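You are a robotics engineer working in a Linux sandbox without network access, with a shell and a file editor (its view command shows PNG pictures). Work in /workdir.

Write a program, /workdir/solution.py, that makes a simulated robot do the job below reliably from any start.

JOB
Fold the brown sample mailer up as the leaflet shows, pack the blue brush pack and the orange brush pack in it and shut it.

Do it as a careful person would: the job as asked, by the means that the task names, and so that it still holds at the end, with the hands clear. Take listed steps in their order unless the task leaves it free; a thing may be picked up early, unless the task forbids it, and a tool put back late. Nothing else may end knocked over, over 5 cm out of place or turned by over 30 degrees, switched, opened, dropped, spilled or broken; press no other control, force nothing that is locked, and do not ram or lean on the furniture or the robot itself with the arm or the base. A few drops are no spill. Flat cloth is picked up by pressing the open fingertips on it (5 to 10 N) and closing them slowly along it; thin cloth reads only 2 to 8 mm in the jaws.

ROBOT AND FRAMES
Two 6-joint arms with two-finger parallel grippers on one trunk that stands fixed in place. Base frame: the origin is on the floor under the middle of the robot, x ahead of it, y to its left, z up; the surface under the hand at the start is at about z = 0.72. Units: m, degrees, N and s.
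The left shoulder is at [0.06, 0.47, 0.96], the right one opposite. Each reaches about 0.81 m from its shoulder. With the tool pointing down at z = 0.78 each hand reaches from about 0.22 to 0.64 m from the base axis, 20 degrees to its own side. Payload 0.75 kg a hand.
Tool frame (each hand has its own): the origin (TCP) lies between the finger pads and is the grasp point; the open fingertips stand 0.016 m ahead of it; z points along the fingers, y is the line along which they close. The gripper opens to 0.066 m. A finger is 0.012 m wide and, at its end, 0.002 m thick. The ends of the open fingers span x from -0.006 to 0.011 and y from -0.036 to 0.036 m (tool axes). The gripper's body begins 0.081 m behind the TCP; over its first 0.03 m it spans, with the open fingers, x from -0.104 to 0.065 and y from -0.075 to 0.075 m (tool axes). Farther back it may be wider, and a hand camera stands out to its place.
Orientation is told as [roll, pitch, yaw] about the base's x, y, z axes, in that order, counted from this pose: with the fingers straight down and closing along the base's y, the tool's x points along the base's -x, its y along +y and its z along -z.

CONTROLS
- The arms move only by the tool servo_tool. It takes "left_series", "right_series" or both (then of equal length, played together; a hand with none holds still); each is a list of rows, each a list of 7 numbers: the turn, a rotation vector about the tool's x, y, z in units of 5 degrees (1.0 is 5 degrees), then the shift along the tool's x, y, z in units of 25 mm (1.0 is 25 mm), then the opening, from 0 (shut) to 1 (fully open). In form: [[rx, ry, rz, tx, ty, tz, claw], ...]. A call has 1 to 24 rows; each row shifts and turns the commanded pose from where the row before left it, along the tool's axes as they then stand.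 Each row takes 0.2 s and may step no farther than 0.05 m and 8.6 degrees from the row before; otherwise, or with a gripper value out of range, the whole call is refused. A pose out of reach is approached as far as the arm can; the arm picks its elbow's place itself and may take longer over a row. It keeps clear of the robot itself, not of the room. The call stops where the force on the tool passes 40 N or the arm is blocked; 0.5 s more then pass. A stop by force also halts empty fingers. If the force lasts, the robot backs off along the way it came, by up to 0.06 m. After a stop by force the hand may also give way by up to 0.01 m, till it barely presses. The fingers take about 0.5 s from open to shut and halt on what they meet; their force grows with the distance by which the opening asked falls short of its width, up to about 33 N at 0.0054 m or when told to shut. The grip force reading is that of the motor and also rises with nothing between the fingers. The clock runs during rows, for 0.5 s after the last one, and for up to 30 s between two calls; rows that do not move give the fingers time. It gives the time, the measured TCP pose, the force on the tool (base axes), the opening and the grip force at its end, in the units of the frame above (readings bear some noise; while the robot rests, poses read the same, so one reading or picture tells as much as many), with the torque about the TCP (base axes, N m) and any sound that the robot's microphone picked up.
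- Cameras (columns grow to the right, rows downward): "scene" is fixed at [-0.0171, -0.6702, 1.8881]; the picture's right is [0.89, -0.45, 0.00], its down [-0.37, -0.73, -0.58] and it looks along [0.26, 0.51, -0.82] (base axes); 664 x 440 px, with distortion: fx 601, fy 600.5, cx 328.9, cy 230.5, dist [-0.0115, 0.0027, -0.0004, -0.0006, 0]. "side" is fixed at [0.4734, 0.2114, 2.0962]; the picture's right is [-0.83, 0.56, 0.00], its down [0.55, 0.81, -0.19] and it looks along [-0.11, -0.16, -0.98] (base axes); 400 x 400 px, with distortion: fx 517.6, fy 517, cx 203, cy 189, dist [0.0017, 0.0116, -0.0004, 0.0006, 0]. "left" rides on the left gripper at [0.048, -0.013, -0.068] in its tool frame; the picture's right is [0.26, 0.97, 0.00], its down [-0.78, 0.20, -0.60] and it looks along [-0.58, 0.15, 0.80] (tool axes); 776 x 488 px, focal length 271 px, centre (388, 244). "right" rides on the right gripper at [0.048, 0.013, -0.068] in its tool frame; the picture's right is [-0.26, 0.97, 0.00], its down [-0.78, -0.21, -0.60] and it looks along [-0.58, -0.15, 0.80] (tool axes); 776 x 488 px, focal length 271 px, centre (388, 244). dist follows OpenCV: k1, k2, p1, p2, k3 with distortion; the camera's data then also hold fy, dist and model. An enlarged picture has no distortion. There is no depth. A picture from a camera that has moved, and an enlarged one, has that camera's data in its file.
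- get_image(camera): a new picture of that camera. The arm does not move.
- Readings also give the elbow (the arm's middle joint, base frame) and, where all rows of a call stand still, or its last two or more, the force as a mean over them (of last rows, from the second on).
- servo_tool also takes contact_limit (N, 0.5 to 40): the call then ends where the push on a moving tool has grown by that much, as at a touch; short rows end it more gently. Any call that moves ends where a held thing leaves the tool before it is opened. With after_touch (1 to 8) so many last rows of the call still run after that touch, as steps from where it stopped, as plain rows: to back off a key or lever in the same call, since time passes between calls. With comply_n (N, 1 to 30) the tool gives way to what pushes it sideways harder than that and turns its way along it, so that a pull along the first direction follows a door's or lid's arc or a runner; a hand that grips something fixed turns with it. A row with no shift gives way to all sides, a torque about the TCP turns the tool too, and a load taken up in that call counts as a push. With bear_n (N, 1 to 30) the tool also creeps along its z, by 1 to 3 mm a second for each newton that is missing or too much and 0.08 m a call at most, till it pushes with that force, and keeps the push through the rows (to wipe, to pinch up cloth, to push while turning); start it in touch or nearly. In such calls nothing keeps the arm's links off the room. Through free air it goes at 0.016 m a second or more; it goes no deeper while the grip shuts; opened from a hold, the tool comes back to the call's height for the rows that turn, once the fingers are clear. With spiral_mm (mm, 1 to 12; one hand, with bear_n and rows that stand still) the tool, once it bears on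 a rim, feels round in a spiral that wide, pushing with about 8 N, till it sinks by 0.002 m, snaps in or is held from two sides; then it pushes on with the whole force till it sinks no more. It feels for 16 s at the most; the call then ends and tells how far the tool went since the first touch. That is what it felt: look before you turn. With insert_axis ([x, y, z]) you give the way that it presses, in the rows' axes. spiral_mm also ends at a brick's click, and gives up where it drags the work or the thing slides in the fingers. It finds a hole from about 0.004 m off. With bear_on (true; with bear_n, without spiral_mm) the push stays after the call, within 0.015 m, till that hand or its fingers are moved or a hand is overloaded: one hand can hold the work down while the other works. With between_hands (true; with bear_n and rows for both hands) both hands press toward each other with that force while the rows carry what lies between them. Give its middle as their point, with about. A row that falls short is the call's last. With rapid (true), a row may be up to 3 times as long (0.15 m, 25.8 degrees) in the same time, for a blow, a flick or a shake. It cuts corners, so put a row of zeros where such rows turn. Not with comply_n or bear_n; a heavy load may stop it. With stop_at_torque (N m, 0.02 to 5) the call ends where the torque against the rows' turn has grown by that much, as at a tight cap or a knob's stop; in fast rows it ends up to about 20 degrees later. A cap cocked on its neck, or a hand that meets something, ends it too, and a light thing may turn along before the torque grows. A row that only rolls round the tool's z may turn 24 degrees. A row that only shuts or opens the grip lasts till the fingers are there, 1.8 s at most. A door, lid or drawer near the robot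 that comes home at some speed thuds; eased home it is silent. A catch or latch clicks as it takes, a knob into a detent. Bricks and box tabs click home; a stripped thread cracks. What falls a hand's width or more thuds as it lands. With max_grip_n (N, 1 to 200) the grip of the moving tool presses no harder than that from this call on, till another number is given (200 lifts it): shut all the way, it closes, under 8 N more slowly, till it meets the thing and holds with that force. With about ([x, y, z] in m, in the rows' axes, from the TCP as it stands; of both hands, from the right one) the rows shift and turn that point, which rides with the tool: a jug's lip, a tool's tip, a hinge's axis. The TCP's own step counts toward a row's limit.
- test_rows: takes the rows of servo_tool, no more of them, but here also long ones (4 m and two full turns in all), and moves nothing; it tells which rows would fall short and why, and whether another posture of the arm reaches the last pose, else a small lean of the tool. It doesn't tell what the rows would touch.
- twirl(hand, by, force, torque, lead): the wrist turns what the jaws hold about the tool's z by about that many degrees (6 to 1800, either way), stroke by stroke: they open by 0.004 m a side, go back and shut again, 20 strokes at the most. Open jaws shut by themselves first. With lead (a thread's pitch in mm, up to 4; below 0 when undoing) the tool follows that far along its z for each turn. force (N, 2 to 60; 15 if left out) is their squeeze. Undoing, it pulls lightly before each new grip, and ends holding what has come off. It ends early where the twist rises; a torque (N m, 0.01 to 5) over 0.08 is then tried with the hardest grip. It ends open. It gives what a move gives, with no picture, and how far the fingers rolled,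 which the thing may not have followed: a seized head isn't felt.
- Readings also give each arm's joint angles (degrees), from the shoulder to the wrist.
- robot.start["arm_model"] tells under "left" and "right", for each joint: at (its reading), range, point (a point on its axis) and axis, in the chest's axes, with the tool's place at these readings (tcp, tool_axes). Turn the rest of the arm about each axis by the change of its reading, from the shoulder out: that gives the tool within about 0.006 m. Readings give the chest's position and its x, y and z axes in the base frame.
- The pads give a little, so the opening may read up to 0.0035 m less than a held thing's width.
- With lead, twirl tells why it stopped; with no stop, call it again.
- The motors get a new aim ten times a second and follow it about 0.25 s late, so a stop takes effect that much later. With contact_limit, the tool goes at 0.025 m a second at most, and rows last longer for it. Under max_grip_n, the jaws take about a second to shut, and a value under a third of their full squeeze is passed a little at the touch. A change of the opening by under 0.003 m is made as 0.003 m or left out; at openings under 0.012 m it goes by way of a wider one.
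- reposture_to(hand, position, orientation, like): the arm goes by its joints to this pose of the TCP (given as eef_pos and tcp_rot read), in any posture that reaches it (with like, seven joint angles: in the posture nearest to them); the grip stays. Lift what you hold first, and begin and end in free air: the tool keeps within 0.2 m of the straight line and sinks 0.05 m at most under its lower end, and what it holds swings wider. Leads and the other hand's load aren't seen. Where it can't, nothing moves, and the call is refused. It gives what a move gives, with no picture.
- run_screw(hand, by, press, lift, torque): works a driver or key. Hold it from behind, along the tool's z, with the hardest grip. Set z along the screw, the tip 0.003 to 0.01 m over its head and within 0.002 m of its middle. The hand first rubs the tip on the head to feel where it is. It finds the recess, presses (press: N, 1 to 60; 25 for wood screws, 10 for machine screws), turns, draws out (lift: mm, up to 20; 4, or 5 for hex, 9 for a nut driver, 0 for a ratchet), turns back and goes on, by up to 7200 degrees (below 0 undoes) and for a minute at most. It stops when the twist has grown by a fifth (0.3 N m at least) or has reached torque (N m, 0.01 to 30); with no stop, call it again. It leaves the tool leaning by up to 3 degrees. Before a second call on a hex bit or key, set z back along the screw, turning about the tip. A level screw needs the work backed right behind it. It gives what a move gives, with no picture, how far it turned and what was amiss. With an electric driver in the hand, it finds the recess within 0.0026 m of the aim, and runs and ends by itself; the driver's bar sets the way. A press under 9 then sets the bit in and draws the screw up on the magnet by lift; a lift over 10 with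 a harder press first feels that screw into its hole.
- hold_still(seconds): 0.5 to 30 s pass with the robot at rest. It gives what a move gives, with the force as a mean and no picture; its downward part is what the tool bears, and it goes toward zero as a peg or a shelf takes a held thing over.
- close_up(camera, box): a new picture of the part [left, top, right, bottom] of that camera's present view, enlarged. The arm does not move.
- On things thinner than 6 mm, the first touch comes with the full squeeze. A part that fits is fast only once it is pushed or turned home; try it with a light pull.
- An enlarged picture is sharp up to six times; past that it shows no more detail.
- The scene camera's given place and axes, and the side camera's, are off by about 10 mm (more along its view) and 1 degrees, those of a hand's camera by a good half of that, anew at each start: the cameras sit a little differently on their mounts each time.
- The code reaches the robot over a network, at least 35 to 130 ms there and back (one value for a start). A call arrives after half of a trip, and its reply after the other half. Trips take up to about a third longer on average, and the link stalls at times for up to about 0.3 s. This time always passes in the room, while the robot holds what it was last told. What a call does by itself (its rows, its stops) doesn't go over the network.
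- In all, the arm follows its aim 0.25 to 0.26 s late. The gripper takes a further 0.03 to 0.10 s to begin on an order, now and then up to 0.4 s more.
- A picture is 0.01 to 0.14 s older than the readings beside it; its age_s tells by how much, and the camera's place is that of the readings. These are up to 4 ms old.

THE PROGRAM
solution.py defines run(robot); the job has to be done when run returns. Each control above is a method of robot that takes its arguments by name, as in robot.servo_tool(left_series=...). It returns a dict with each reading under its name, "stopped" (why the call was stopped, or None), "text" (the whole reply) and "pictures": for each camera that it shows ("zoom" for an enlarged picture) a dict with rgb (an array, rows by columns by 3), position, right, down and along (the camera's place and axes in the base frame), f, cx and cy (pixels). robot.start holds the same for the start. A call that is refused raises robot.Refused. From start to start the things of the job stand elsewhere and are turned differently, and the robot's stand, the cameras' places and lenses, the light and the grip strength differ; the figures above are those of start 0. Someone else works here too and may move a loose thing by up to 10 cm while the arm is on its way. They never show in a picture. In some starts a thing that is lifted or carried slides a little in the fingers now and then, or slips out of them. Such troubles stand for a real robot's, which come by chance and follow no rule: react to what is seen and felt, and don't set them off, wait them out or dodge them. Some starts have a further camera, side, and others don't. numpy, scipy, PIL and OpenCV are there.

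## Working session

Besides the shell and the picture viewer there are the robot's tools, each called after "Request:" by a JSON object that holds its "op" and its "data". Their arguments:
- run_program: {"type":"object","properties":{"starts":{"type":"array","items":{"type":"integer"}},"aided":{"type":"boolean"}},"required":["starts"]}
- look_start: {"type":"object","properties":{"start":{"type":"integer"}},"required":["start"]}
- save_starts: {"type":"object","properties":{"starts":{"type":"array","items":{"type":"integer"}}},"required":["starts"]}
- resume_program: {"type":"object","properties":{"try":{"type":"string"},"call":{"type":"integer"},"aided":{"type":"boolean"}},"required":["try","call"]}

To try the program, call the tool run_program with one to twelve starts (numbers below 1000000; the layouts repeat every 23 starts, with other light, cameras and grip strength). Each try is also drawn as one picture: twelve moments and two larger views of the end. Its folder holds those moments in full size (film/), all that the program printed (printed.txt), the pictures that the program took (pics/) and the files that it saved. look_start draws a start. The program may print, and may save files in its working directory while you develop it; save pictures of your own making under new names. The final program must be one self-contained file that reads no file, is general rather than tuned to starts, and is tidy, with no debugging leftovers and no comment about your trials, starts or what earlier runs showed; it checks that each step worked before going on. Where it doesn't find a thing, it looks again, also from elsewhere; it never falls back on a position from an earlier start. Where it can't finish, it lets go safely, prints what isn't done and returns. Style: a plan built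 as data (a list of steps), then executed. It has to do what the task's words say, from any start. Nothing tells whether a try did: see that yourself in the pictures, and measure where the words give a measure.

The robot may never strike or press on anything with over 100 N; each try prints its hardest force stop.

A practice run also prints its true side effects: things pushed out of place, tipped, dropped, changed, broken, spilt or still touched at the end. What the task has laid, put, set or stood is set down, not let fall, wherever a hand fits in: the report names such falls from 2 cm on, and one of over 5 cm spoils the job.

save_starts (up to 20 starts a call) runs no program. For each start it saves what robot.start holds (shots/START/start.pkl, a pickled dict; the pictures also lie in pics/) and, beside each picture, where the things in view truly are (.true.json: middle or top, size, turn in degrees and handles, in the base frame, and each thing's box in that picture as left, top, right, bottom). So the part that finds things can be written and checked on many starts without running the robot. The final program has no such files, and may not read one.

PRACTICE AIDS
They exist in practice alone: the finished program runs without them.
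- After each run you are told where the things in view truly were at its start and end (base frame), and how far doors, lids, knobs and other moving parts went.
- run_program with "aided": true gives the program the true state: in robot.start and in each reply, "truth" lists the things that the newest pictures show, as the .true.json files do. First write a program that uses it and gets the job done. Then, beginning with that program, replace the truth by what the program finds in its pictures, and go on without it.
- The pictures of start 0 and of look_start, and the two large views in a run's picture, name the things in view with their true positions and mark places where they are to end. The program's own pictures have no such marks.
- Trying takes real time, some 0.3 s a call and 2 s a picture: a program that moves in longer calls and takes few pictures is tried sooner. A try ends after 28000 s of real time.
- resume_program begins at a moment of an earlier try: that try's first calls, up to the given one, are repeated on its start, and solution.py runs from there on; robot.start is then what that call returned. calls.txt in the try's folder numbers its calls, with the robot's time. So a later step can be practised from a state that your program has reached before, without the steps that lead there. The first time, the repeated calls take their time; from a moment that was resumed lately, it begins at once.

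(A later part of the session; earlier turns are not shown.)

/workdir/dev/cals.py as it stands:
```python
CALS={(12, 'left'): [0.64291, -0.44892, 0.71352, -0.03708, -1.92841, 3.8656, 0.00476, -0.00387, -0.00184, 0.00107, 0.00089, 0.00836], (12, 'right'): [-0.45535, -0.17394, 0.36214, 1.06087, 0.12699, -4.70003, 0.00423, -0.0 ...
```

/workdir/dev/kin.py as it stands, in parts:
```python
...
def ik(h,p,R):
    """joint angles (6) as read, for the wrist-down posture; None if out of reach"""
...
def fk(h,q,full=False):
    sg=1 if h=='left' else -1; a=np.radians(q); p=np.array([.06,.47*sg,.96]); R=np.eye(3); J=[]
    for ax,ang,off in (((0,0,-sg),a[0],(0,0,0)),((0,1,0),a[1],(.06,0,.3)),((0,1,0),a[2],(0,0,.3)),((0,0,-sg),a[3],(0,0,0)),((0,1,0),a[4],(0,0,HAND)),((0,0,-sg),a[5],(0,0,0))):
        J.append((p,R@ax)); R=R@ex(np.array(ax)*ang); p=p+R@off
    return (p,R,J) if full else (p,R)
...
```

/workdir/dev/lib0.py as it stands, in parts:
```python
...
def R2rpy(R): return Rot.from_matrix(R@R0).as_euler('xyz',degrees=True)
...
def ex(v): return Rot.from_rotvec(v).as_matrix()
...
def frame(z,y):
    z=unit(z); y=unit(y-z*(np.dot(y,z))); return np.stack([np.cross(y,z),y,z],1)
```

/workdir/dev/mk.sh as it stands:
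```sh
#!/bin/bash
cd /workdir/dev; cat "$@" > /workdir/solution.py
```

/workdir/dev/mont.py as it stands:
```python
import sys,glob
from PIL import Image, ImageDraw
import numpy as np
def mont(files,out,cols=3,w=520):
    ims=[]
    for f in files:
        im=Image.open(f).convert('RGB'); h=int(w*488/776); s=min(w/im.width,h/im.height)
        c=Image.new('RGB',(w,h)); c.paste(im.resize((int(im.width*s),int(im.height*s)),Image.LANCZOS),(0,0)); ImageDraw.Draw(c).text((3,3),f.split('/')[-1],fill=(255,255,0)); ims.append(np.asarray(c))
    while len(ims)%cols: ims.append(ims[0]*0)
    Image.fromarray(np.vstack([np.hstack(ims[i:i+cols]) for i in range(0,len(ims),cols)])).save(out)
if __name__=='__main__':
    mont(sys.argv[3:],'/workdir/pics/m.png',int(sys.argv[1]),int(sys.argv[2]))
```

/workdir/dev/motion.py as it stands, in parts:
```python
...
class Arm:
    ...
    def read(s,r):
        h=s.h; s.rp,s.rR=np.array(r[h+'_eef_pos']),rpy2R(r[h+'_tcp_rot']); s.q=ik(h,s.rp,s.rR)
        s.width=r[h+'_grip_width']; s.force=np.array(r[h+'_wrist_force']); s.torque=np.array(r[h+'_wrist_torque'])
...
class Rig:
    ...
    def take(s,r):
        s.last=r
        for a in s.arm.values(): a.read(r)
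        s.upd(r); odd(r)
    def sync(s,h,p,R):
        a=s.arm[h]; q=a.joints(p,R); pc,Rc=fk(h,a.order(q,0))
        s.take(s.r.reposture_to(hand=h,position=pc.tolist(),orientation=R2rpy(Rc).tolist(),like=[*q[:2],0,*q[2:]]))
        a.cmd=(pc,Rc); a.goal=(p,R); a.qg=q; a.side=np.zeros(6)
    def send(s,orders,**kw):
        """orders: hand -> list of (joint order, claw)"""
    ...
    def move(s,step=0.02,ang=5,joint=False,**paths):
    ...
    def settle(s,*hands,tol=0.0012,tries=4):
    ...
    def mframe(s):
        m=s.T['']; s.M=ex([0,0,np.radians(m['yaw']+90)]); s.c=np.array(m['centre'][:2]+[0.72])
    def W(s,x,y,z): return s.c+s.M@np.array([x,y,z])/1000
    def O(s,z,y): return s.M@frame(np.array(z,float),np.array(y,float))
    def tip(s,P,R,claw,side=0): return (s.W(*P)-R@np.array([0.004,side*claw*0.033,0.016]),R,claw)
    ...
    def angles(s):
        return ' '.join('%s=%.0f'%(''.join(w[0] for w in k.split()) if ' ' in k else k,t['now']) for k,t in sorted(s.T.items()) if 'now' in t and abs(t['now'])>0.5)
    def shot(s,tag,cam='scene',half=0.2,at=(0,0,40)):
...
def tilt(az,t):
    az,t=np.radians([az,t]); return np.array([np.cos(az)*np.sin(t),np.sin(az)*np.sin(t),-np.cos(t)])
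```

View /workdir/start0/pics/000_scene.png

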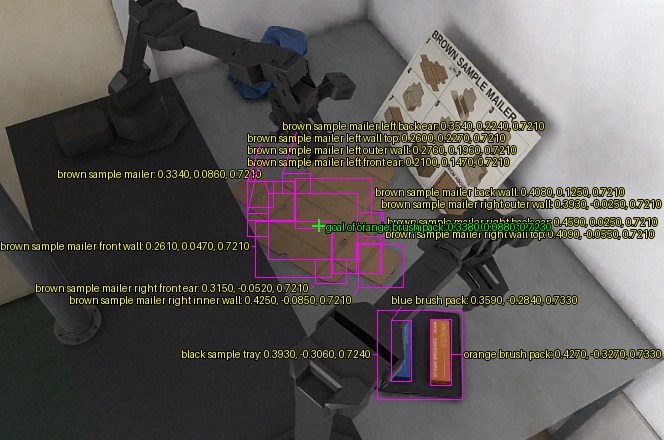

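```bash
cd /workdir; ls runs/012_start5 runs/012_start5/* | head -80; cat runs/012_start5/printed.txt | tail -40; ls pics | head -30
```

```text
runs/012_start5/calls.txt
runs/012_start5/film.png
runs/012_start5/printed.txt
runs/012_start5/solution.py
runs/012_start5/v01_down.jpg
runs/012_start5/v02_down.jpg
runs/012_start5/v03_in.jpg
runs/012_start5/v04_in.jpg
runs/012_start5/v05_in.jpg
runs/012_start5/v06_in.jpg
runs/012_start5/v07_in.jpg
runs/012_start5/v08_up.jpg
runs/012_start5/v09_up.jpg
runs/012_start5/v10_up.jpg
runs/012_start5/v11_up.jpg
runs/012_start5/v12_up.jpg
runs/012_start5/v13_up.jpg
runs/012_start5/v14_rel.jpg
runs/012_start5/v15_rel.jpg

runs/012_start5:
calls.txt
film
film.png
pics
printed.txt
solution.py
v01_down.jpg
v02_down.jpg
v03_in.jpg
v04_in.jpg
v05_in.jpg
v06_in.jpg
v07_in.jpg
v08_up.jpg
v09_up.jpg
v10_up.jpg
v11_up.jpg
v12_up.jpg
v13_up.jpg
v14_rel.jpg
v15_rel.jpg

runs/012_start5/film:
00_0s.png
01_6s.png
02_6s.png
03_11s.png
04_16s.png
05_16s.png
06_22s.png
07_22s.png
08_30s.png
09_41s.png
10_41s.png
11_41s.png

runs/012_start5/pics:
000_left.json
000_left.png
000_right.json
000_right.png
000_scene.json
000_scene.png
000_side.json
000_side.png
013_zoom.json
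013_zoom.png
014_left.json
014_left.png
016_left.json
016_left.png
018_left.json
018_left.png
020_left.json
020_left.png
022_left.json
022_left.png
025_left.json
025_left.png
[0.3 1.2 0.6] [0.1 2.9 5.1]
    settle [('left', array([-0.5, -0.5, -1. ])), ('right', array([ 0.3, -0.1,  0.2]))]
    settle [('left', array([ 0.1, -0.4, -0.3]))]
4 r tip [ -0.9 -38.5   5. ] F [-0.4 -2.   2.3] w 0.0 l tip [  2.3 234.6   5.4] F [-0.1 -0.1  1.3] w 65.9
0 r tip [ -1.1 -36.5   4.7] F [ 0.4 -3.3  5. ] w 0.0 l tip [  1.8 234.1   2.9] F [-4.   1.8  5.5] w 65.6
-3 r tip [ -0.7 -35.1   4.7] F [ 0.1 -4.7  7.2] w 0.0 l tip [  1.9 234.1   2.7] F [-6.3  2.6 14.4] w 64.6
-6 r tip [ -0.4 -34.2   4.5] F [ 0.4 -4.7  8.3] w 0.0 l tip [  1.9 234.1   2.7] F [-7.7  1.9 14.2] w 64.6
-9 r tip [ -0.3 -32.7   4.3] F [-1.2 -5.8 10.2] w 0.0 l tip [  1.9 234.1   2.7] F [-7.   1.3 13.8] w 64.6
1 down |  | m [0. 5. 1.] -107.0 0
2 down |  | m [0. 5. 1.] -107.0 0
225 l tip [  4.1 231.3   2.9] F [1.6 7.2 5. ] w 65.9
3 in |  | m [0. 5. 1.] -107.0 0
220 l tip [  6.2 230.7   3.1] F [ 1.5 11.9  6.1] w 65.9
4 in |  | m [1. 6. 1.] -107.0 0
215 l tip [  7.4 229.5   3. ] F [ 1.4 13.7  5.6] w 65.9
5 in |  | m [1. 3. 1.] -108.0 0
205 l tip [  8.8 225.2   3. ] F [ 0.3 19.5  6.9] w 65.9
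6 in |  | m [ 2. -0.  1.] -108.0 0
195 l tip [ 10.2 215.4   3.3] F [ 2.6 18.8  0.4] w 65.9
7 in |  | m [  3. -11.   1.] -108.0 0
[  0. 187.  34.] l tip [  5.9 198.4  36.9] F [ 2.1 11.7  2.8] w 65.9
8 up | liw=17 lwt=13 | m [  3. -18.   1.] -107.0 0
[  0. 170.  64.] l tip [ -0.1 168.9  64.2] F [ 2.5  0.1 -3.3] w 65.9
9 up | liw=13 lwt=-1 | m [  3. -18.   1.] -107.0 0
[  0. 143.  87.] l tip [ -0.7 142.3  85.3] F [ 3.2  0.5 -2. ] w 65.9
10 up | liw=13 lwt=-1 | m [  3. -18.   1.] -107.0 0
[  0. 110.  98.] l tip [ -2.2 109.9  97.1] F [ 3.2  0.2 -2.3] w 65.9
11 up | liw=13 lwt=-1 | m [  3. -18.   1.] -107.0 0
[ 0. 76. 98.] l tip [  2.4  76.  100.3] F [-1.1  1.5 -0.5] w 65.9
12 up | liw=13 lwt=-1 | m [  3. -18.   1.] -107.0 0
[ 0. 43. 87.] l tip [ 1.6 44.1 87.7] F [-2.   1.3  1.1] w 65.9
13 up | liw=13 lwt=-1 | m [  3. -18.   1.] -107.0 0
14 rel | liw=13 lwt=-1 | m [  3. -18.   1.] -107.0 0
15 rel | liw=13 lwt=-1 | m [  3. -17.   1.] -107.0 0
m.png
m_left.png
m_scene.png
```

```bash
cd /workdir; python3 dev/mont.py 3 600 runs/012_start5/v01_down.jpg runs/012_start5/v02_down.jpg runs/012_start5/v07_in.jpg runs/012_start5/v08_up.jpg runs/012_start5/v09_up.jpg runs/012_start5/v15_rel.jpg; grep -l zoom runs/00[1-3]*/calls.txt; ls runs; ls runs/001*/ runs/002*/
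```

```text
002_start0
003_start0
004_start14
005_start14
006_start0
007_start0
008_start0
009_start10
010_start12
010_start5
011_start5
012_start5
runs/002_start0/:
calls.txt
film
film.png
pics
printed.txt
solution.pyls: cannot access 'runs/001*/': No such file or directory
```

View /workdir/pics/m.png

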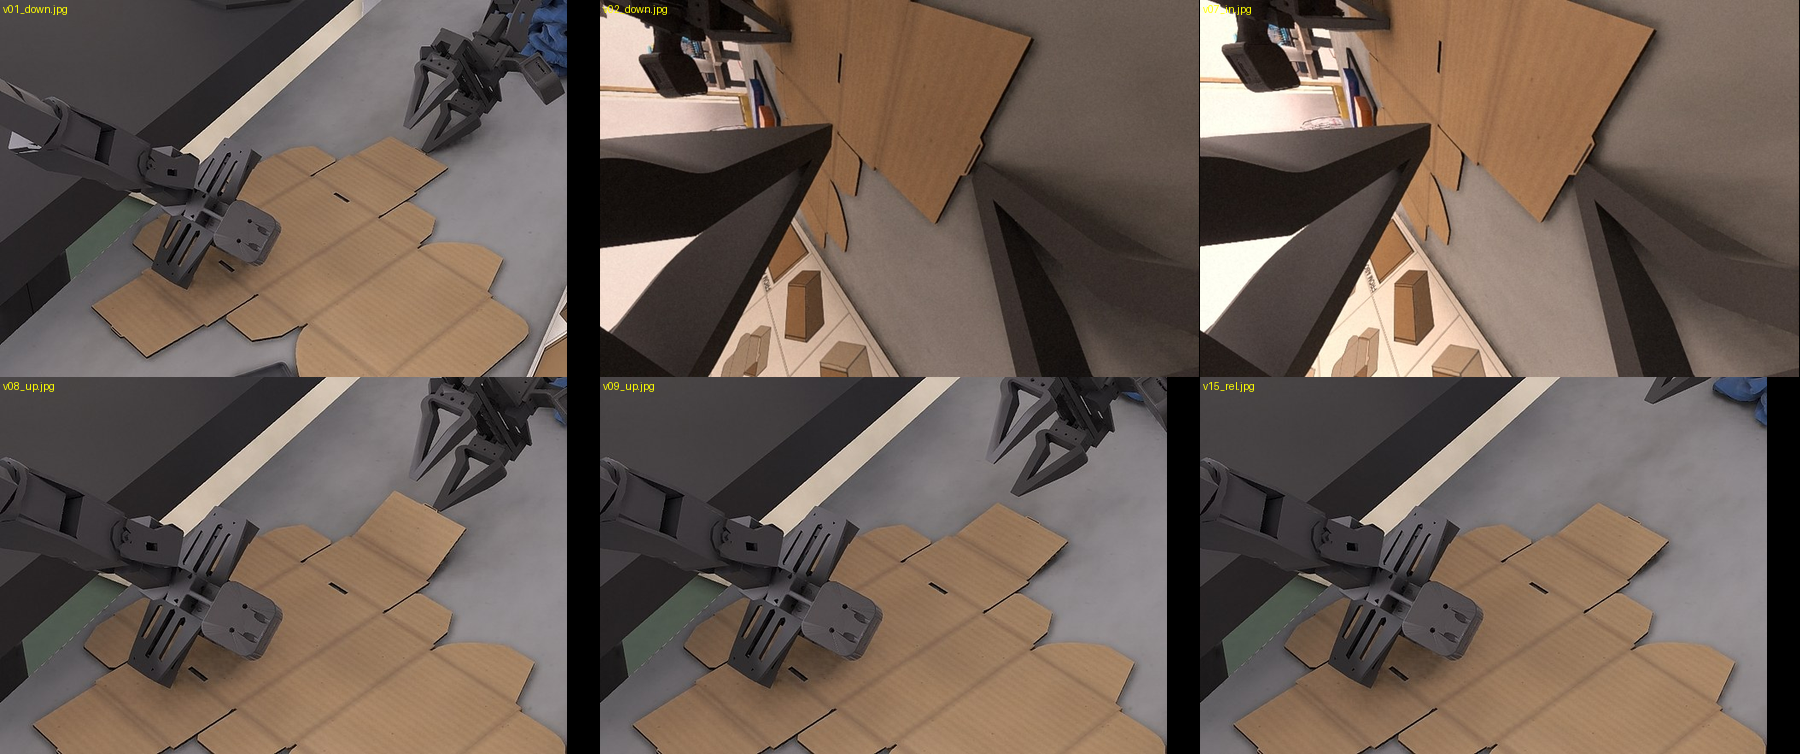

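```bash
cd /workdir; cat dev/lay.py; python3 - <<'E'
import json
for s in (5,):
    for c in ('scene','side'):
        t=json.load(open(f'shots/{s}/pics/000_{c}.true.json'))
        for x in (t if isinstance(t,list) else t.values()): print(json.dumps(x)[:420])
        print()
        break
E
```

```text
exec(open('/workdir/dev/lib0.py').read())
import glob
TP=np.load('true_poses.npy')
def proj(pic,P):
    d=P-np.array(pic['position']); z=d@np.array(pic['along'])
    return np.stack([pic['cx']+pic['f']*(d@np.array(pic['right']))/z,pic['cy']+pic['f']*(d@np.array(pic['down']))/z],-1)
ims=[]
for s in range(20):
    seen={}
    for f in sorted(glob.glob(f'/workdir/shots/{s}/pics/*.true.json')):
        for t in json.load(open(f))['things']: seen[t['name']]=t
    x,y,a=TP[s]; M=ex([0,0,a]); c=np.array([x,y,0.72])
    tr=(np.array(seen['blue brush pack']['centre'])+seen['orange brush pack']['centre'])/2
    loc=lambda p:((np.array(p)-c)@M)[:2].round(2)
    print(s,'yaw %4.0f'%np.degrees(a),'L',loc([.06,.47,0]),'R',loc([.06,-.47,0]),'dR %.2f dL %.2f'%(np.hypot(x-.06,y+.47),np.hypot(x-.06,y-.47)),'tray',loc(tr),'tyaw %4.0f'%((seen['blue brush pack']['yaw']-np.degrees(a)+90)%180-90))
    st=pickle.load(open(f'/workdir/shots/{s}/start.pkl','rb')); pic=st['pictures'].get('side',st['pictures']['scene'])
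    X,Y=np.meshgrid(np.arange(0.55,-0.3,-0.0035),np.arange(0.6,-0.75,-0.0035),indexing='ij')
    uv=proj(pic,np.stack([X,Y,0*X],-1)@M.T+c).astype(np.float32)
    im=cv2.remap(pic['rgb'],uv[...,0],uv[...,1],cv2.INTER_LINEAR).copy(); cv2.putText(im,str(s),(5,20),0,0.7,(255,255,0),2)
    ctr=loc([.06,-.47,0]); cv2.circle(im,(int((0.6-ctr[1])/0.0035),int((0.55-ctr[0])/0.0035)),int(0.585/0.0035),(255,0,0),1)
    ims.append(im)
Image.fromarray(np.vstack([np.hstack(ims[i*4:i*4+4]) for i in range(5)])).save('/workdir/pics/m.png')
0.0
[{"name": "brown sample mailer", "centre": [0.321, 0.132, 0.721], "size": [0.186, 0.103, 0.003], "yaw": -107.0, "tilt": 0, "foot_top_z": [0.72, 0.723], "box": [281, 224, 397, 298]}, {"name": "blue brush pack", "centre": [0.418, -0.19, 0.733], "size": [0.135, 0.038, 0.018], "yaw": 144.0, "tilt": 0, "foot_top_z": [0.724, 0.742], "box": [252, 365, 315, 462]}, {"name": "brown sample mailer inside", "top": [0.325, 0.131, 
```

```bash
cd /workdir/dev; cat > lay2.py <<'E'
exec(open('/workdir/dev/lib0.py').read())
import glob
TP=np.load('true_poses.npy')
def proj(pic,P):
    d=P-np.array(pic['position']); z=d@np.array(pic['along'])
    return np.stack([pic['cx']+pic['f']*(d@np.array(pic['right']))/z,pic['cy']+pic['f']*(d@np.array(pic['down']))/z],-1)
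ims=[]; S=0.0035
for s in range(20):
    seen={}
    for f in sorted(glob.glob(f'/workdir/shots/{s}/pics/*.true.json')):
        for t in json.load(open(f))['things']: seen[t['name']]=t
    x,y,a=TP[s]
    tr=(np.array(seen['blue brush pack']['centre'])+seen['orange brush pack']['centre'])/2
    print(s,'m %.2f %.2f yaw %4.0f'%(x,y,np.degrees(a)),'dR %.2f dL %.2f'%(np.hypot(x-.06,y+.47),np.hypot(x-.06,y-.47)),'tray',tr[:2].round(2),'dR %.2f dL %.2f'%(np.hypot(tr[0]-.06,tr[1]+.47),np.hypot(tr[0]-.06,tr[1]-.47)),'pyaw',seen['blue brush pack']['yaw'])
    st=pickle.load(open(f'/workdir/shots/{s}/start.pkl','rb')); pic=st['pictures'].get('side',st['pictures']['scene'])
    X,Y=np.meshgrid(np.arange(0.95,0.0,-S),np.arange(0.7,-0.6,-S),indexing='ij')
    uv=proj(pic,np.stack([X,Y,0*X+0.72],-1)).astype(np.float32)
    im=cv2.remap(pic['rgb'],uv[...,0],uv[...,1],cv2.INTER_LINEAR).copy(); cv2.putText(im,str(s),(5,20),0,0.7,(255,255,0),2)
    for sy in (-.47,.47): cv2.circle(im,(int((0.7-sy)/S),int((0.95-.06)/S)),int(0.585/S),(255,0,0),1)
    cv2.line(im,(0,int((0.95-.16)/S)),(1000,int((0.95-.16)/S)),(0,255,255),1)
    ims.append(im)
Image.fromarray(np.vstack([np.hstack(ims[i*4:i*4+4]) for i in range(5)])).save('/workdir/pics/m.png')
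E
python3 lay2.py
```

```text
0 m 0.33 0.09 yaw   28 dR 0.62 dL 0.47 tray [ 0.39 -0.31] dR 0.37 dL 0.84 pyaw 58.0
1 m 0.41 0.25 yaw  -13 dR 0.80 dL 0.41 tray [ 0.5 -0.1] dR 0.58 dL 0.73 pyaw 14.0
2 m 0.35 0.29 yaw  -22 dR 0.81 dL 0.34 tray [ 0.42 -0.1 ] dR 0.52 dL 0.68 pyaw -10.0
3 m 0.32 0.27 yaw    0 dR 0.78 dL 0.33 tray [ 0.39 -0.14] dR 0.47 dL 0.69 pyaw -120.0
4 m 0.43 0.19 yaw   22 dR 0.76 dL 0.47 tray [ 0.56 -0.26] dR 0.54 dL 0.89 pyaw 123.0
5 m 0.32 0.13 yaw  -17 dR 0.66 dL 0.43 tray [ 0.44 -0.16] dR 0.49 dL 0.73 pyaw 144.0
6 m 0.35 0.17 yaw  -36 dR 0.70 dL 0.42 tray [ 0.38 -0.21] dR 0.41 dL 0.75 pyaw -71.0
7 m 0.34 0.21 yaw  -11 dR 0.74 dL 0.39 tray [ 0.44 -0.22] dR 0.45 dL 0.79 pyaw 62.0
8 m 0.46 0.27 yaw   17 dR 0.84 dL 0.45 tray [ 0.52 -0.06] dR 0.61 dL 0.70 pyaw -92.0
9 m 0.40 0.23 yaw   -4 dR 0.77 dL 0.41 tray [ 0.51 -0.12] dR 0.57 dL 0.74 pyaw -131.0
10 m 0.34 0.15 yaw    8 dR 0.69 dL 0.42 tray [ 0.42 -0.26] dR 0.42 dL 0.82 pyaw 79.0
11 m 0.32 0.21 yaw  -13 dR 0.73 dL 0.37 tray [ 0.4  -0.14] dR 0.47 dL 0.70 pyaw 171.0
12 m 0.36 0.10 yaw   31 dR 0.64 dL 0.48 tray [ 0.44 -0.24] dR 0.44 dL 0.80 pyaw -70.0
13 m 0.38 0.16 yaw   26 dR 0.71 dL 0.44 tray [ 0.45 -0.24] dR 0.46 dL 0.81 pyaw 57.0
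14 m 0.41 0.19 yaw    1 dR 0.75 dL 0.45 tray [ 0.56 -0.18] dR 0.58 dL 0.83 pyaw -167.0
15 m 0.37 0.28 yaw   -4 dR 0.81 dL 0.37 tray [ 0.49 -0.13] dR 0.55 dL 0.73 pyaw 158.0
16 m 0.34 0.14 yaw   16 dR 0.67 dL 0.43 tray [ 0.4  -0.25] dR 0.41 dL 0.80 pyaw -127.0
17 m 0.44 0.21 yaw   18 dR 0.78 dL 0.46 tray [ 0.57 -0.17] dR 0.59 dL 0.81 pyaw 120.0
18 m 0.36 0.23 yaw    1 dR 0.77 dL 0.38 tray [ 0.45 -0.2 ] dR 0.47 dL 0.78 pyaw 123.0
19 m 0.41 0.16 yaw    4 dR 0.72 dL 0.46 tray [ 0.48 -0.23] dR 0.49 dL 0.82 pyaw -178.0
```

View /workdir/pics/m.png

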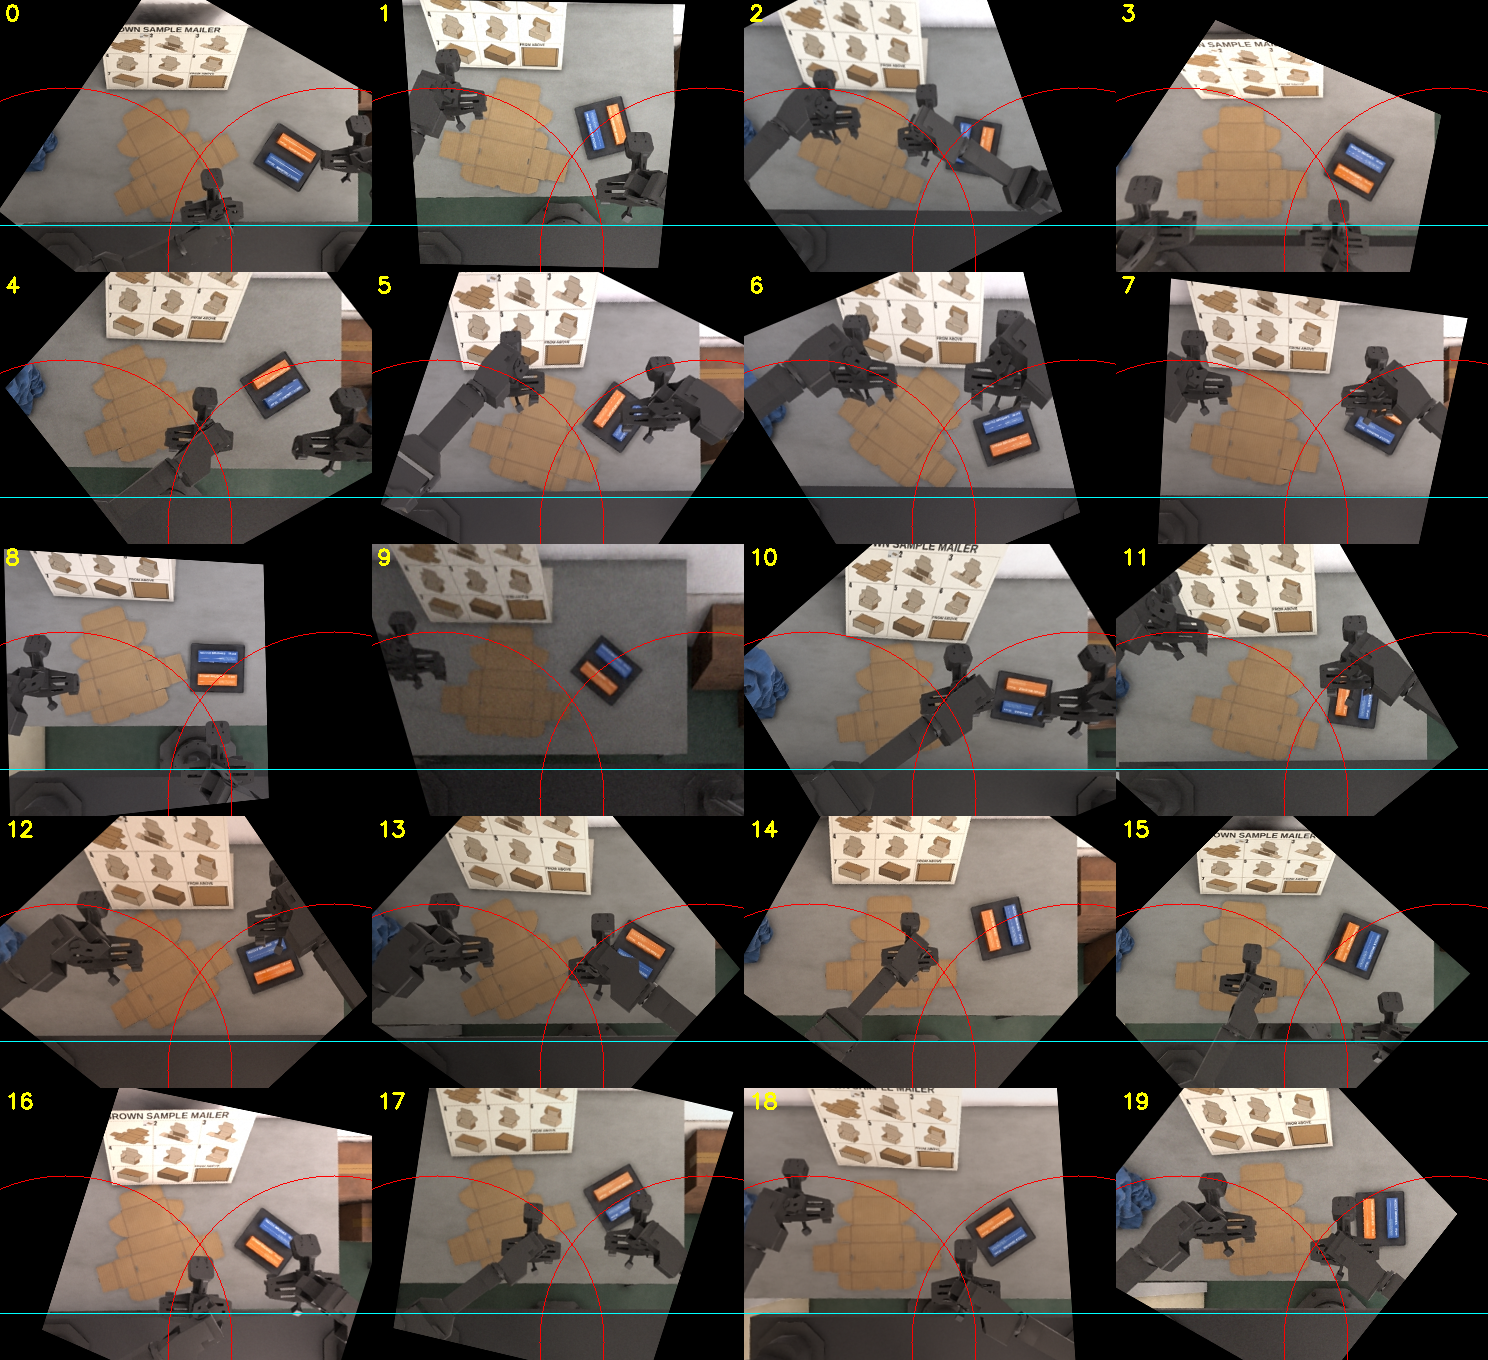

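```bash
cd /workdir/dev; cat > e9.py <<'E'
def run(robot):
    b=Rig(robot); b.mframe()
    for h in b.arm: b.arm[h].cal=np.array(CALS[12,h])
    Rr=b.O(tilt(60,45),(0,1,0)); Rl=b.O(tilt(0,12),(1,0,0))
    for n,R,h,P in (('r',Rr,'right',(25,-60,10)),('l',Rl,'left',(-120,50,10))): print(n,ik(h,b.W(*P),R))
    Y=55
    b.sync('right',*b.tip((25,-60,150),Rr,0)[:2]); b.sync('left',*b.tip((-120,Y,150),Rl,1,-1)[:2])
    b.move(right=[b.tip((25,-60,12),Rr,0)],left=[b.tip((-120,Y,10),Rl,1,-1)]); b.settle('left','right')
    for z in (3,-1,-6):
        b.move(right=[b.tip((25,-60,z),Rr,0)],left=[b.tip((-120,Y,max(z,0)),Rl,1,-1)]); print(z,b.st('right'),b.st('left',-1))
    b.shot('down','left')
    for x in (-114,-110):
        b.move(left=[b.tip((x,Y,0),Rl,1,-1)],step=0.005); print(x,b.st('left',-1))
    b.shot('in','left')
    arc=lambda a,r:(-51.5-r*np.cos(np.radians(a)),Y,r*np.sin(np.radians(a)))
    for a in (8,16,24,32):
        b.move(left=[b.tip(arc(a,58),Rl,1,-1)],step=0.004); print(a,b.st('left',-1),b.angles()); b.shot('up','left')
    b.move(left=[b.tip(arc(25,75),Rl,1,-1)]); b.shot('off','left')
    b.move(left=[b.tip(arc(3,75),Rl,1,-1),b.tip(arc(5,50),Rl,1,-1)],step=0.01); b.shot('under','left')
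    for top in (60,90,120,150):
        b.move(left=[b.tip(arc(a,50),Rl,1,-1) for a in range(10,top+1,10)],step=0.01); print(top,b.st('left',-1)); b.shot('at%d'%top,half=0.2)
        b.move(left=[b.tip(arc(a,50),Rl,1,-1) for a in range(top,9,-10)],step=0.01); b.shot('back',half=0.2)
    robot.hold_still(seconds=30); b.shot('rel',half=0.2)
E
./mk.sh lib0.py kin.py cals.py motion.py e9.py; python3 - <<'E'
exec(open('/workdir/solution.py').read())
M=ex([0,0,np.radians(31)]); c=np.array([.36,.10,.72])
for h,z,y,P in (('right',tilt(60,45),(0,1,0),(25,-60,10)),('right',tilt(60,45),(-1,0,0),(25,-60,10)),('right',tilt(60,45),(1,0,0),(25,-60,10)),('left',tilt(0,12),(1,0,0),(-90,55,10)),('left',tilt(0,12),(-1,0,0),(-90,55,10))):
    R=M@frame(z,np.array(y,float)); print(h,y,ik(h,c+M@np.array(P)/1000,R),'tool x',R[:,0]@M)
E
```

```text
right (0, 1, 0) [ 47.725   60.5108  67.3787  63.4812  32.8006 -42.1905] tool x [-0.8944 -0.     -0.4472]
right (-1, 0, 0) [  47.725    60.5108   67.3787   63.4812   32.8006 -115.1666] tool x [-0.     -0.7559 -0.6547]
right (1, 0, 0) [47.725  60.5108 67.3787 63.4812 32.8006 64.8334] tool x [0.     0.7559 0.6547]
left (1, 0, 0) [ 67.8579  38.2514 102.7377 -17.7806  42.2777  22.4007] tool x [0. 1. 0.]
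left (-1, 0, 0) [  67.8579   38.2514  102.7377  -17.7806   42.2777 -157.5993] tool x [-0. -1.  0.]
```

Request:
{"op": "run_program", "data": {"starts": [12], "aided": true}}

```text
start 12: the program crashed; ended at 5 s after 3 calls; force stops 0; side effects: none; picture: runs/013_start12/film.png
truly, at the start (base frame, m): brown sample mailer middle [0.359, 0.101, 0.721], turned -59.0 degrees; blue brush pack middle [0.473, -0.228, 0.733], turned -70.0 degrees; brown sample mailer inside top [0.362, 0.103, 0.723], turned -59.0 degrees; orange brush pack middle [0.398, -0.256, 0.733], turned -70.0 degrees; black sample tray middle [0.435, -0.242, 0.724], turned -160.0 degrees; brown sample mailer front wall middle [0.288, 0.058, 0.721], turned to 0.0 degrees (shut 90.0, open 0.0); brown sample mailer left outer wall middle [0.295, 0.208, 0.721], turned to -0.0 degrees (shut 90.0, open 0.0); brown sample mailer back wall middle [0.43, 0.143, 0.721], turned to -0.0 degrees (shut 90.0, open 0.0); brown sample mailer left front ear middle [0.231, 0.155, 0.721], turned to -0.0 degrees (shut 90.0, open 0.0); brown sample mailer left back ear middle [0.371, 0.239, 0.721], turned to 0.0 degrees (shut 90.0, open 0.0); brown sample mailer left wall top middle [0.277, 0.238, 0.721], turned to -0.0 degrees (shut 90.0, open 0.0); brown sample mailer right outer wall middle [0.423, -0.007, 0.721], turned to -0.0 degrees (shut 90.0, open 0.0); brown sample mailer right front ear middle [0.347, -0.038, 0.721], turned to -0.0 degrees (shut 90.0, open 0.0); brown sample mailer left inner wall middle [0.259, 0.267, 0.721], turned to -0.0 degrees (shut 90.0, open 0.0); brown sample mailer right back ear middle [0.487, 0.046, 0.721], turned to 0.0 degrees (shut 90.0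, open 0.0); brown sample mailer right inner wall middle [0.459, -0.066, 0.721], turned to -0.0 degrees (shut 90.0, open 0.0)
truly, at the end (base frame, m): brown sample mailer middle [0.359, 0.101, 0.721], turned -59.0 degrees; blue brush pack middle [0.473, -0.228, 0.733], turned -70.0 degrees; brown sample mailer inside top [0.362, 0.103, 0.723], turned -59.0 degrees; orange brush pack middle [0.398, -0.256, 0.733], turned -70.0 degrees; brown sample mailer front wall middle [0.288, 0.058, 0.721], turned to 0.0 degrees (shut 90.0, open 0.0); brown sample mailer right outer wall middle [0.423, -0.007, 0.721], turned to -0.0 degrees (shut 90.0, open 0.0); brown sample mailer right back ear middle [0.487, 0.046, 0.721], turned to 0.0 degrees (shut 90.0, open 0.0); brown sample mailer left front ear middle [0.231, 0.155, 0.721], turned to -0.0 degrees (shut 90.0, open 0.0); brown sample mailer back wall middle [0.43, 0.143, 0.721], turned to -0.0 degrees (shut 90.0, open 0.0); brown sample mailer right wall top middle [0.441, -0.037, 0.721], turned to -0.0 degrees (shut 90.0, open 0.0); brown sample mailer right front ear middle [0.347, -0.038, 0.721], turned to -0.0 degrees (shut 90.0, open 0.0); brown sample mailer left outer wall middle [0.295, 0.208, 0.721], turned to -0.0 degrees (shut 90.0, open 0.0); brown sample mailer right inner wall middle [0.459, -0.066, 0.721], turned to -0.0 degrees (shut 90.0, open 0.0); brown sample mailer right lid wing middle [0.554, 0.095, 0.721], turned to 0.0 degrees (shut 90.0, open 0.0); brown sample mailer left wall top middle [0.277, 0.238, 0.721], turned to -0.0 degrees (shut 90.0, open 0.0); brown sample mailer lid middle [0.5, 0.185, 0.721], turned to -0.0 degrees (shut 90.0, open 0.0)
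truly, parts that move: brown sample mailer front wall turns from 90 (shut) to 0 (open) degrees: 0 at the start, 0 to 0 on the way, 0 at the end; brown sample mailer left outer wall turns from 90 (shut) to 0 (open) degrees: -0 at the start, -0 to -0 on the way, -0 at the end; brown sample mailer back wall turns from 90 (shut) to 0 (open) degrees: -0 at the start, -0 to -0 on the way, -0 at the end; brown sample mailer left front ear turns from 90 (shut) to 0 (open) degrees: -0 at the start, -0 to -0 on the way, -0 at the end; brown sample mailer left back ear turns from 90 (shut) to 0 (open) degrees: 0 at the start, 0 to 0 on the way, 0 at the end; brown sample mailer left wall top turns from 90 (shut) to 0 (open) degrees: -0 at the start, -0 to -0 on the way, -0 at the end; brown sample mailer right outer wall turns from 90 (shut) to 0 (open) degrees: -0 at the start, -0 to -0 on the way, -0 at the end; brown sample mailer right front ear turns from 90 (shut) to 0 (open) degrees: -0 at the start, -0 to -0 on the way, -0 at the end
r [ 47.8785  60.5231  67.3512  63.4703  32.699  -42.0655]
l [ 71.7725  39.3592 100.2724 -16.8718  44.3179  25.2912]
  ! left hand out of reach, approached as far as the arm can: row 6 (row 6: the arm would meet the robot's body; short by 0.008 m and 0.0 degrees)
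Traceback (most recent call last):
  File "solution.py", line 181, in run
    b.move(right=[b.tip((25,-60,12),Rr,0)],left=[b.tip((-120,Y,10),Rl,1,-1)]); b.settle('left','right')
    ~~~~~~^^^^^^^^^^^^^^^^^^^^^^^^^^^^^^^^^^^^^^^^^^^^^^^^^^^^^^^^^^^^^^^^^^^
  File "solution.py", line 135, in move
    s.send(orders)
    ~~~~~~^^^^^^^^
  File "solution.py", line 120, in send
    if s.last['stopped'] or 'out of reach' in s.last['text']: raise Short(s.last['stopped'])
                                                              ^^^^^^^^^^^^^^^^^^^^^^^^^^^^^^
<run_path>.Short: None
```

```bash
cd /workdir/dev; cat > e9.py <<'E'
def run(robot):
    b=Rig(robot); b.mframe()
    for h in b.arm: b.arm[h].cal=np.array(CALS[12,h])
    Rh=b.O(tilt(-100,35),(1,0,0)); Rl=b.O(tilt(0,12),(1,0,0)); L='right'; H='left'
    Y=-55; hp=(25,70)
    b.sync(H,*b.tip((*hp,150),Rh,0)[:2]); b.sync(L,*b.tip((-120,Y,150),Rl,1,-1)[:2])
    mv=lambda w,**k:b.move(**{L:w},**k)
    b.move(**{H:[b.tip((*hp,12),Rh,0)],L:[b.tip((-120,Y,10),Rl,1,-1)]}); b.settle('left','right')
    for z in (4,1,-2):
        b.move(**{H:[b.tip((*hp,z),Rh,0)],L:[b.tip((-120,Y,z-1),Rl,1,-1)]}); print(z,b.st(H),b.st(L,-1))
    b.shot('down',L)
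    for x in (-114,-110):
        mv([b.tip((x,Y,-2),Rl,1,-1)],step=0.005); print(x,b.st(L,-1))
    b.shot('in',L)
    arc=lambda a,r:(-51.5-r*np.cos(np.radians(a)),Y,r*np.sin(np.radians(a)))
    for a in (8,16,24,32):
        mv([b.tip(arc(a,58),Rl,1,-1)],step=0.004); print(a,b.st(L,-1),b.angles()); b.shot('up',L)
    mv([b.tip(arc(25,75),Rl,1,-1)]); b.shot('off',L)
    mv([b.tip(arc(3,75),Rl,1,-1),b.tip(arc(5,50),Rl,1,-1)],step=0.01); b.shot('under',L)
    for top in (60,90,120,150):
        mv([b.tip(arc(a,50),Rl,1,-1) for a in range(10,top+1,10)],step=0.01); print(top,b.st(L,-1)); b.shot('at%d'%top,L)
        mv([b.tip(arc(a,50),Rl,1,-1) for a in range(top,9,-10)],step=0.01); b.shot('back',L)
    robot.hold_still(seconds=30); b.shot('rel',half=0.2)
E
./mk.sh lib0.py kin.py cals.py motion.py e9.py
```

```text
(no output)
```

Request:
{"op": "run_program", "data": {"starts": [12], "aided": true}}

```text
start 12: the program ran to its end; ended at 76 s after 42 calls; force stops 0; side effects: mailer is still touched; mailer front is still touched; picture: runs/014_start12/film.png
truly, at the start (base frame, m): brown sample mailer middle [0.359, 0.101, 0.721], turned -59.0 degrees; blue brush pack middle [0.473, -0.228, 0.733], turned -70.0 degrees; brown sample mailer inside top [0.362, 0.103, 0.723], turned -59.0 degrees; orange brush pack middle [0.398, -0.256, 0.733], turned -70.0 degrees; black sample tray middle [0.435, -0.242, 0.724], turned -160.0 degrees; brown sample mailer front wall middle [0.288, 0.058, 0.721], turned to 0.0 degrees (shut 90.0, open 0.0); brown sample mailer left outer wall middle [0.295, 0.208, 0.721], turned to -0.0 degrees (shut 90.0, open 0.0); brown sample mailer back wall middle [0.43, 0.143, 0.721], turned to -0.0 degrees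 (shut 90.0, open 0.0); brown sample mailer left front ear middle [0.231, 0.155, 0.721], turned to -0.0 degrees (shut 90.0, open 0.0); brown sample mailer left back ear middle [0.371, 0.239, 0.721], turned to 0.0 degrees (shut 90.0, open 0.0); brown sample mailer left wall top middle [0.277, 0.238, 0.721], turned to -0.0 degrees (shut 90.0, open 0.0); brown sample mailer right outer wall middle [0.423, -0.007, 0.721], turned to -0.0 degrees (shut 90.0, open 0.0); brown sample mailer right front ear middle [0.347, -0.038, 0.721], turned to -0.0 degrees (shut 90.0, open 0.0); brown sample mailer left inner wall middle [0.259, 0.267, 0.721], turned to -0.0 degrees (shut 90.0, open 0.0); brown sample mailer right back ear middle [0.487, 0.046, 0.721], turned to 0.0 degrees (shut 90.0, open 0.0); brown sample mailer right inner wall middle [0.459, -0.066, 0.721], turned to -0.0 degrees (shut 90.0, open 0.0)
truly, at the end (base frame, m): brown sample mailer middle [0.367, 0.094, 0.721], turned -57.0 degrees; blue brush pack middle [0.473, -0.228, 0.733], turned -70.0 degrees; brown sample mailer inside top [0.37, 0.096, 0.723], turned -57.0 degrees; orange brush pack middle [0.398, -0.256, 0.733], turned -70.0 degrees; brown sample mailer front wall middle [0.298, 0.049, 0.721], turned to -0.0 degrees (shut 90.0, open 0.0); brown sample mailer left outer wall middle [0.299, 0.199, 0.722], turned to 0.0 degrees (shut 90.0, open 0.0); brown sample mailer left back ear middle [0.374, 0.233, 0.722], turned to 0.0 degrees (shut 90.0, open 0.0); brown sample mailer right front ear middle [0.36, -0.045, 0.722], turned to -0.0 degrees (shut 90.0, open 0.0); brown sample mailer left wall top middle [0.28, 0.228, 0.722], turned to -0.0 degrees (shut 90.0, open 0.0); brown sample mailer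 back wall middle [0.437, 0.14, 0.721], turned to 0.0 degrees (shut 90.0, open 0.0); brown sample mailer right outer wall middle [0.435, -0.011, 0.722], turned to 0.1 degrees (shut 90.0, open 0.0); brown sample mailer left front ear middle [0.237, 0.144, 0.721], turned to 0.0 degrees (shut 90.0, open 0.0); brown sample mailer left inner wall middle [0.261, 0.257, 0.722], turned to -0.0 degrees (shut 90.0, open 0.0); brown sample mailer right wall top middle [0.454, -0.04, 0.722], turned to -0.0 degrees (shut 90.0, open 0.0); brown sample mailer left lid wing middle [0.447, 0.272, 0.722], turned to 0.0 degrees (shut 90.0, open 0.0); brown sample mailer lid middle [0.505, 0.184, 0.722], turned to -0.0 degrees (shut 90.0, open 0.0)
truly, parts that move: brown sample mailer front wall turns from 90 (shut) to 0 (open) degrees: 0 at the start, 0 to 3.6 on the way, -0 at the end; brown sample mailer left outer wall turns from 90 (shut) to 0 (open) degrees: -0 at the start, -0 to -0 on the way, 0 at the end; brown sample mailer back wall turns from 90 (shut) to 0 (open) degrees: -0 at the start, -0 to -0 on the way, 0 at the end; brown sample mailer left front ear turns from 90 (shut) to 0 (open) degrees: -0 at the start, -0 to -0 on the way, 0 at the end; brown sample mailer left back ear turns from 90 (shut) to 0 (open) degrees: 0 at the start, 0 to 0 on the way, 0 at the end; brown sample mailer left wall top turns from 90 (shut) to 0 (open) degrees: -0 at the start, -0 to -0 on the way, -0 at the end; brown sample mailer right outer wall turns from 90 (shut) to 0 (open) degrees: -0 at the start, -0 to 0.2 on the way, 0.1 at the end; brown sample mailer right front ear turns from 90 (shut) to 0 (open) degrees: -0 at the start, -0 to -0 on the way, -0 at the end
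4 l tip [26.6 68.8  5.8] F [-1.9  5.1  8.3] w 0.0 r tip [-119.3  -57.2    1.6] F [-3.2 -2.2  1.8] w 66.0
1 l tip [26.4 67.6  5.6] F [-0.8  6.6 10.7] w 0.0 r tip [-118.9  -57.1    1.5] F [-8.  -4.8  9.3] w 66.0
-2 l tip [26.4 65.2  5.4] F [-2.3 10.1 17.6] w 0.0 r tip [-117.6  -56.2    1.3] F [-11.5  -7.5  13.2] w 66.0
1 down |  | m [ 1. -5.  1.] -58.0 0
-114 r tip [-114.7  -54.6    1.3] F [-10.3  -5.7  10.5] w 66.0
-110 r tip [-113.1  -54.2    1.4] F [-14.6  -8.2  11.8] w 66.0
2 in |  | m [ 1. -6.  1.] -58.0 0
8 r tip [-111.4  -55.8    3.2] F [-6.2 -2.9 -1.1] w 66.0 fw=2
3 up | fw=2 | m [ 2. -7.  1.] -57.0 0
16 r tip [-111.   -56.     6.3] F [-2.5 -1.1 -2.7] w 66.0 fw=4
4 up | fw=2 | m [ 3. -7.  1.] -57.0 0
24 r tip [-104.9  -54.5   18.2] F [-0.6 -0.7 -2.3] w 66.0 fw=1
5 up | fw=1 | m [ 3. -7.  1.] -57.0 0
32 r tip [-100.8  -54.5   25.6] F [-0.9 -0.2 -2.8] w 66.0 fw=1
6 up | fw=1 | m [ 3. -8.  1.] -57.0 0
7 off | fw=1 | m [ 3. -8.  1.] -57.0 0
8 under |  | m [ 3. -8.  1.] -57.0 0
60 r tip [-74.5 -54.7  44. ] F [-4.2 -2.6  1.1] w 66.0
9 at60 |  | m [ 3. -8.  1.] -57.0 0
10 back |  | m [ 3. -9.  1.] -57.0 0
90 r tip [-49.7 -54.6  51.6] F [-5.5 -3.3  0.5] w 66.0
11 at90 |  | m [ 3. -9.  1.] -57.0 0
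12 back |  | m [ 3. -9.  1.] -57.0 0
120 r tip [-25.6 -54.3  45.1] F [-6.6 -4.   0.2] w 66.0
13 at120 |  | m [ 3. -9.  1.] -57.0 0
14 back |  | m [ 3. -9.  1.] -57.0 0
150 r tip [ -7.5 -53.9  28.3] F [-7.2 -4.2  0.8] w 66.0
15 at150 |  | m [ 4. -9.  1.] -57.0 0
16 back |  | m [ 4. -9.  1.] -57.0 0
17 rel |  | m [  3. -10.   1.] -57.0 0
```

```bash
cd /workdir/dev; cat > e10.py <<'E'
def run(robot):
    b=Rig(robot); rng=np.random.default_rng(1); log={h:[] for h in b.arm}
    def rnd(h,k):
        if h=='left': p=np.array([rng.uniform(.3,.48),rng.uniform(.12,.34),rng.uniform(.85,.92)]); z=tilt(rng.uniform(-150,30),rng.uniform(0,50))
        else: p=np.array([rng.uniform(.3,.45),rng.uniform(-.2,-.06),rng.uniform(.85,.92)]); z=tilt(rng.uniform(20,110),rng.uniform(0,50))
        a=rng.uniform(0,np.pi)
        q=ik(h,p,frame(z,np.array([np.cos(a),np.sin(a),0])))
        return q if q is not None and 50<q[2]<150 and 15<q[4]<110 and abs(q[3])<100 and abs(q[5])<100 else rnd(h,k)
    cur={}
    for h,a in b.arm.items():
        q=rnd(h,0); p,R=fk(h,q); b.take(robot.reposture_to(hand=h,position=p.tolist(),orientation=R2rpy(R).tolist(),like=[*q[:2],0,*q[2:]])); a.cmd=(p,R); cur[h]=q
    for k in range(120):
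        orders={}
        for h in b.arm:
            q=rnd(h,k) if k%8==0 else cur[h]+rng.normal(0,1,6)*rng.choice([0.3,1,2])
            n=int(np.ceil(abs(q-cur[h]).max()/3)); orders[h]=[(cur[h]+(q-cur[h])*(i+1)/n,1) for i in range(n)]; cur[h]=q
        b.send(orders)
        for h,a in b.arm.items(): log[h].append((cur[h],a.q,a.force,a.torque,0))
        if k%8==7:
            b.take(robot.hold_still(seconds=3))
            for h,a in b.arm.items(): log[h].append((cur[h],a.q,a.force,a.torque,1))
    pickle.dump(log,open('log.pkl','wb'))
E
./mk.sh lib0.py kin.py cals.py motion.py e10.py
```

```text
(no output)
```

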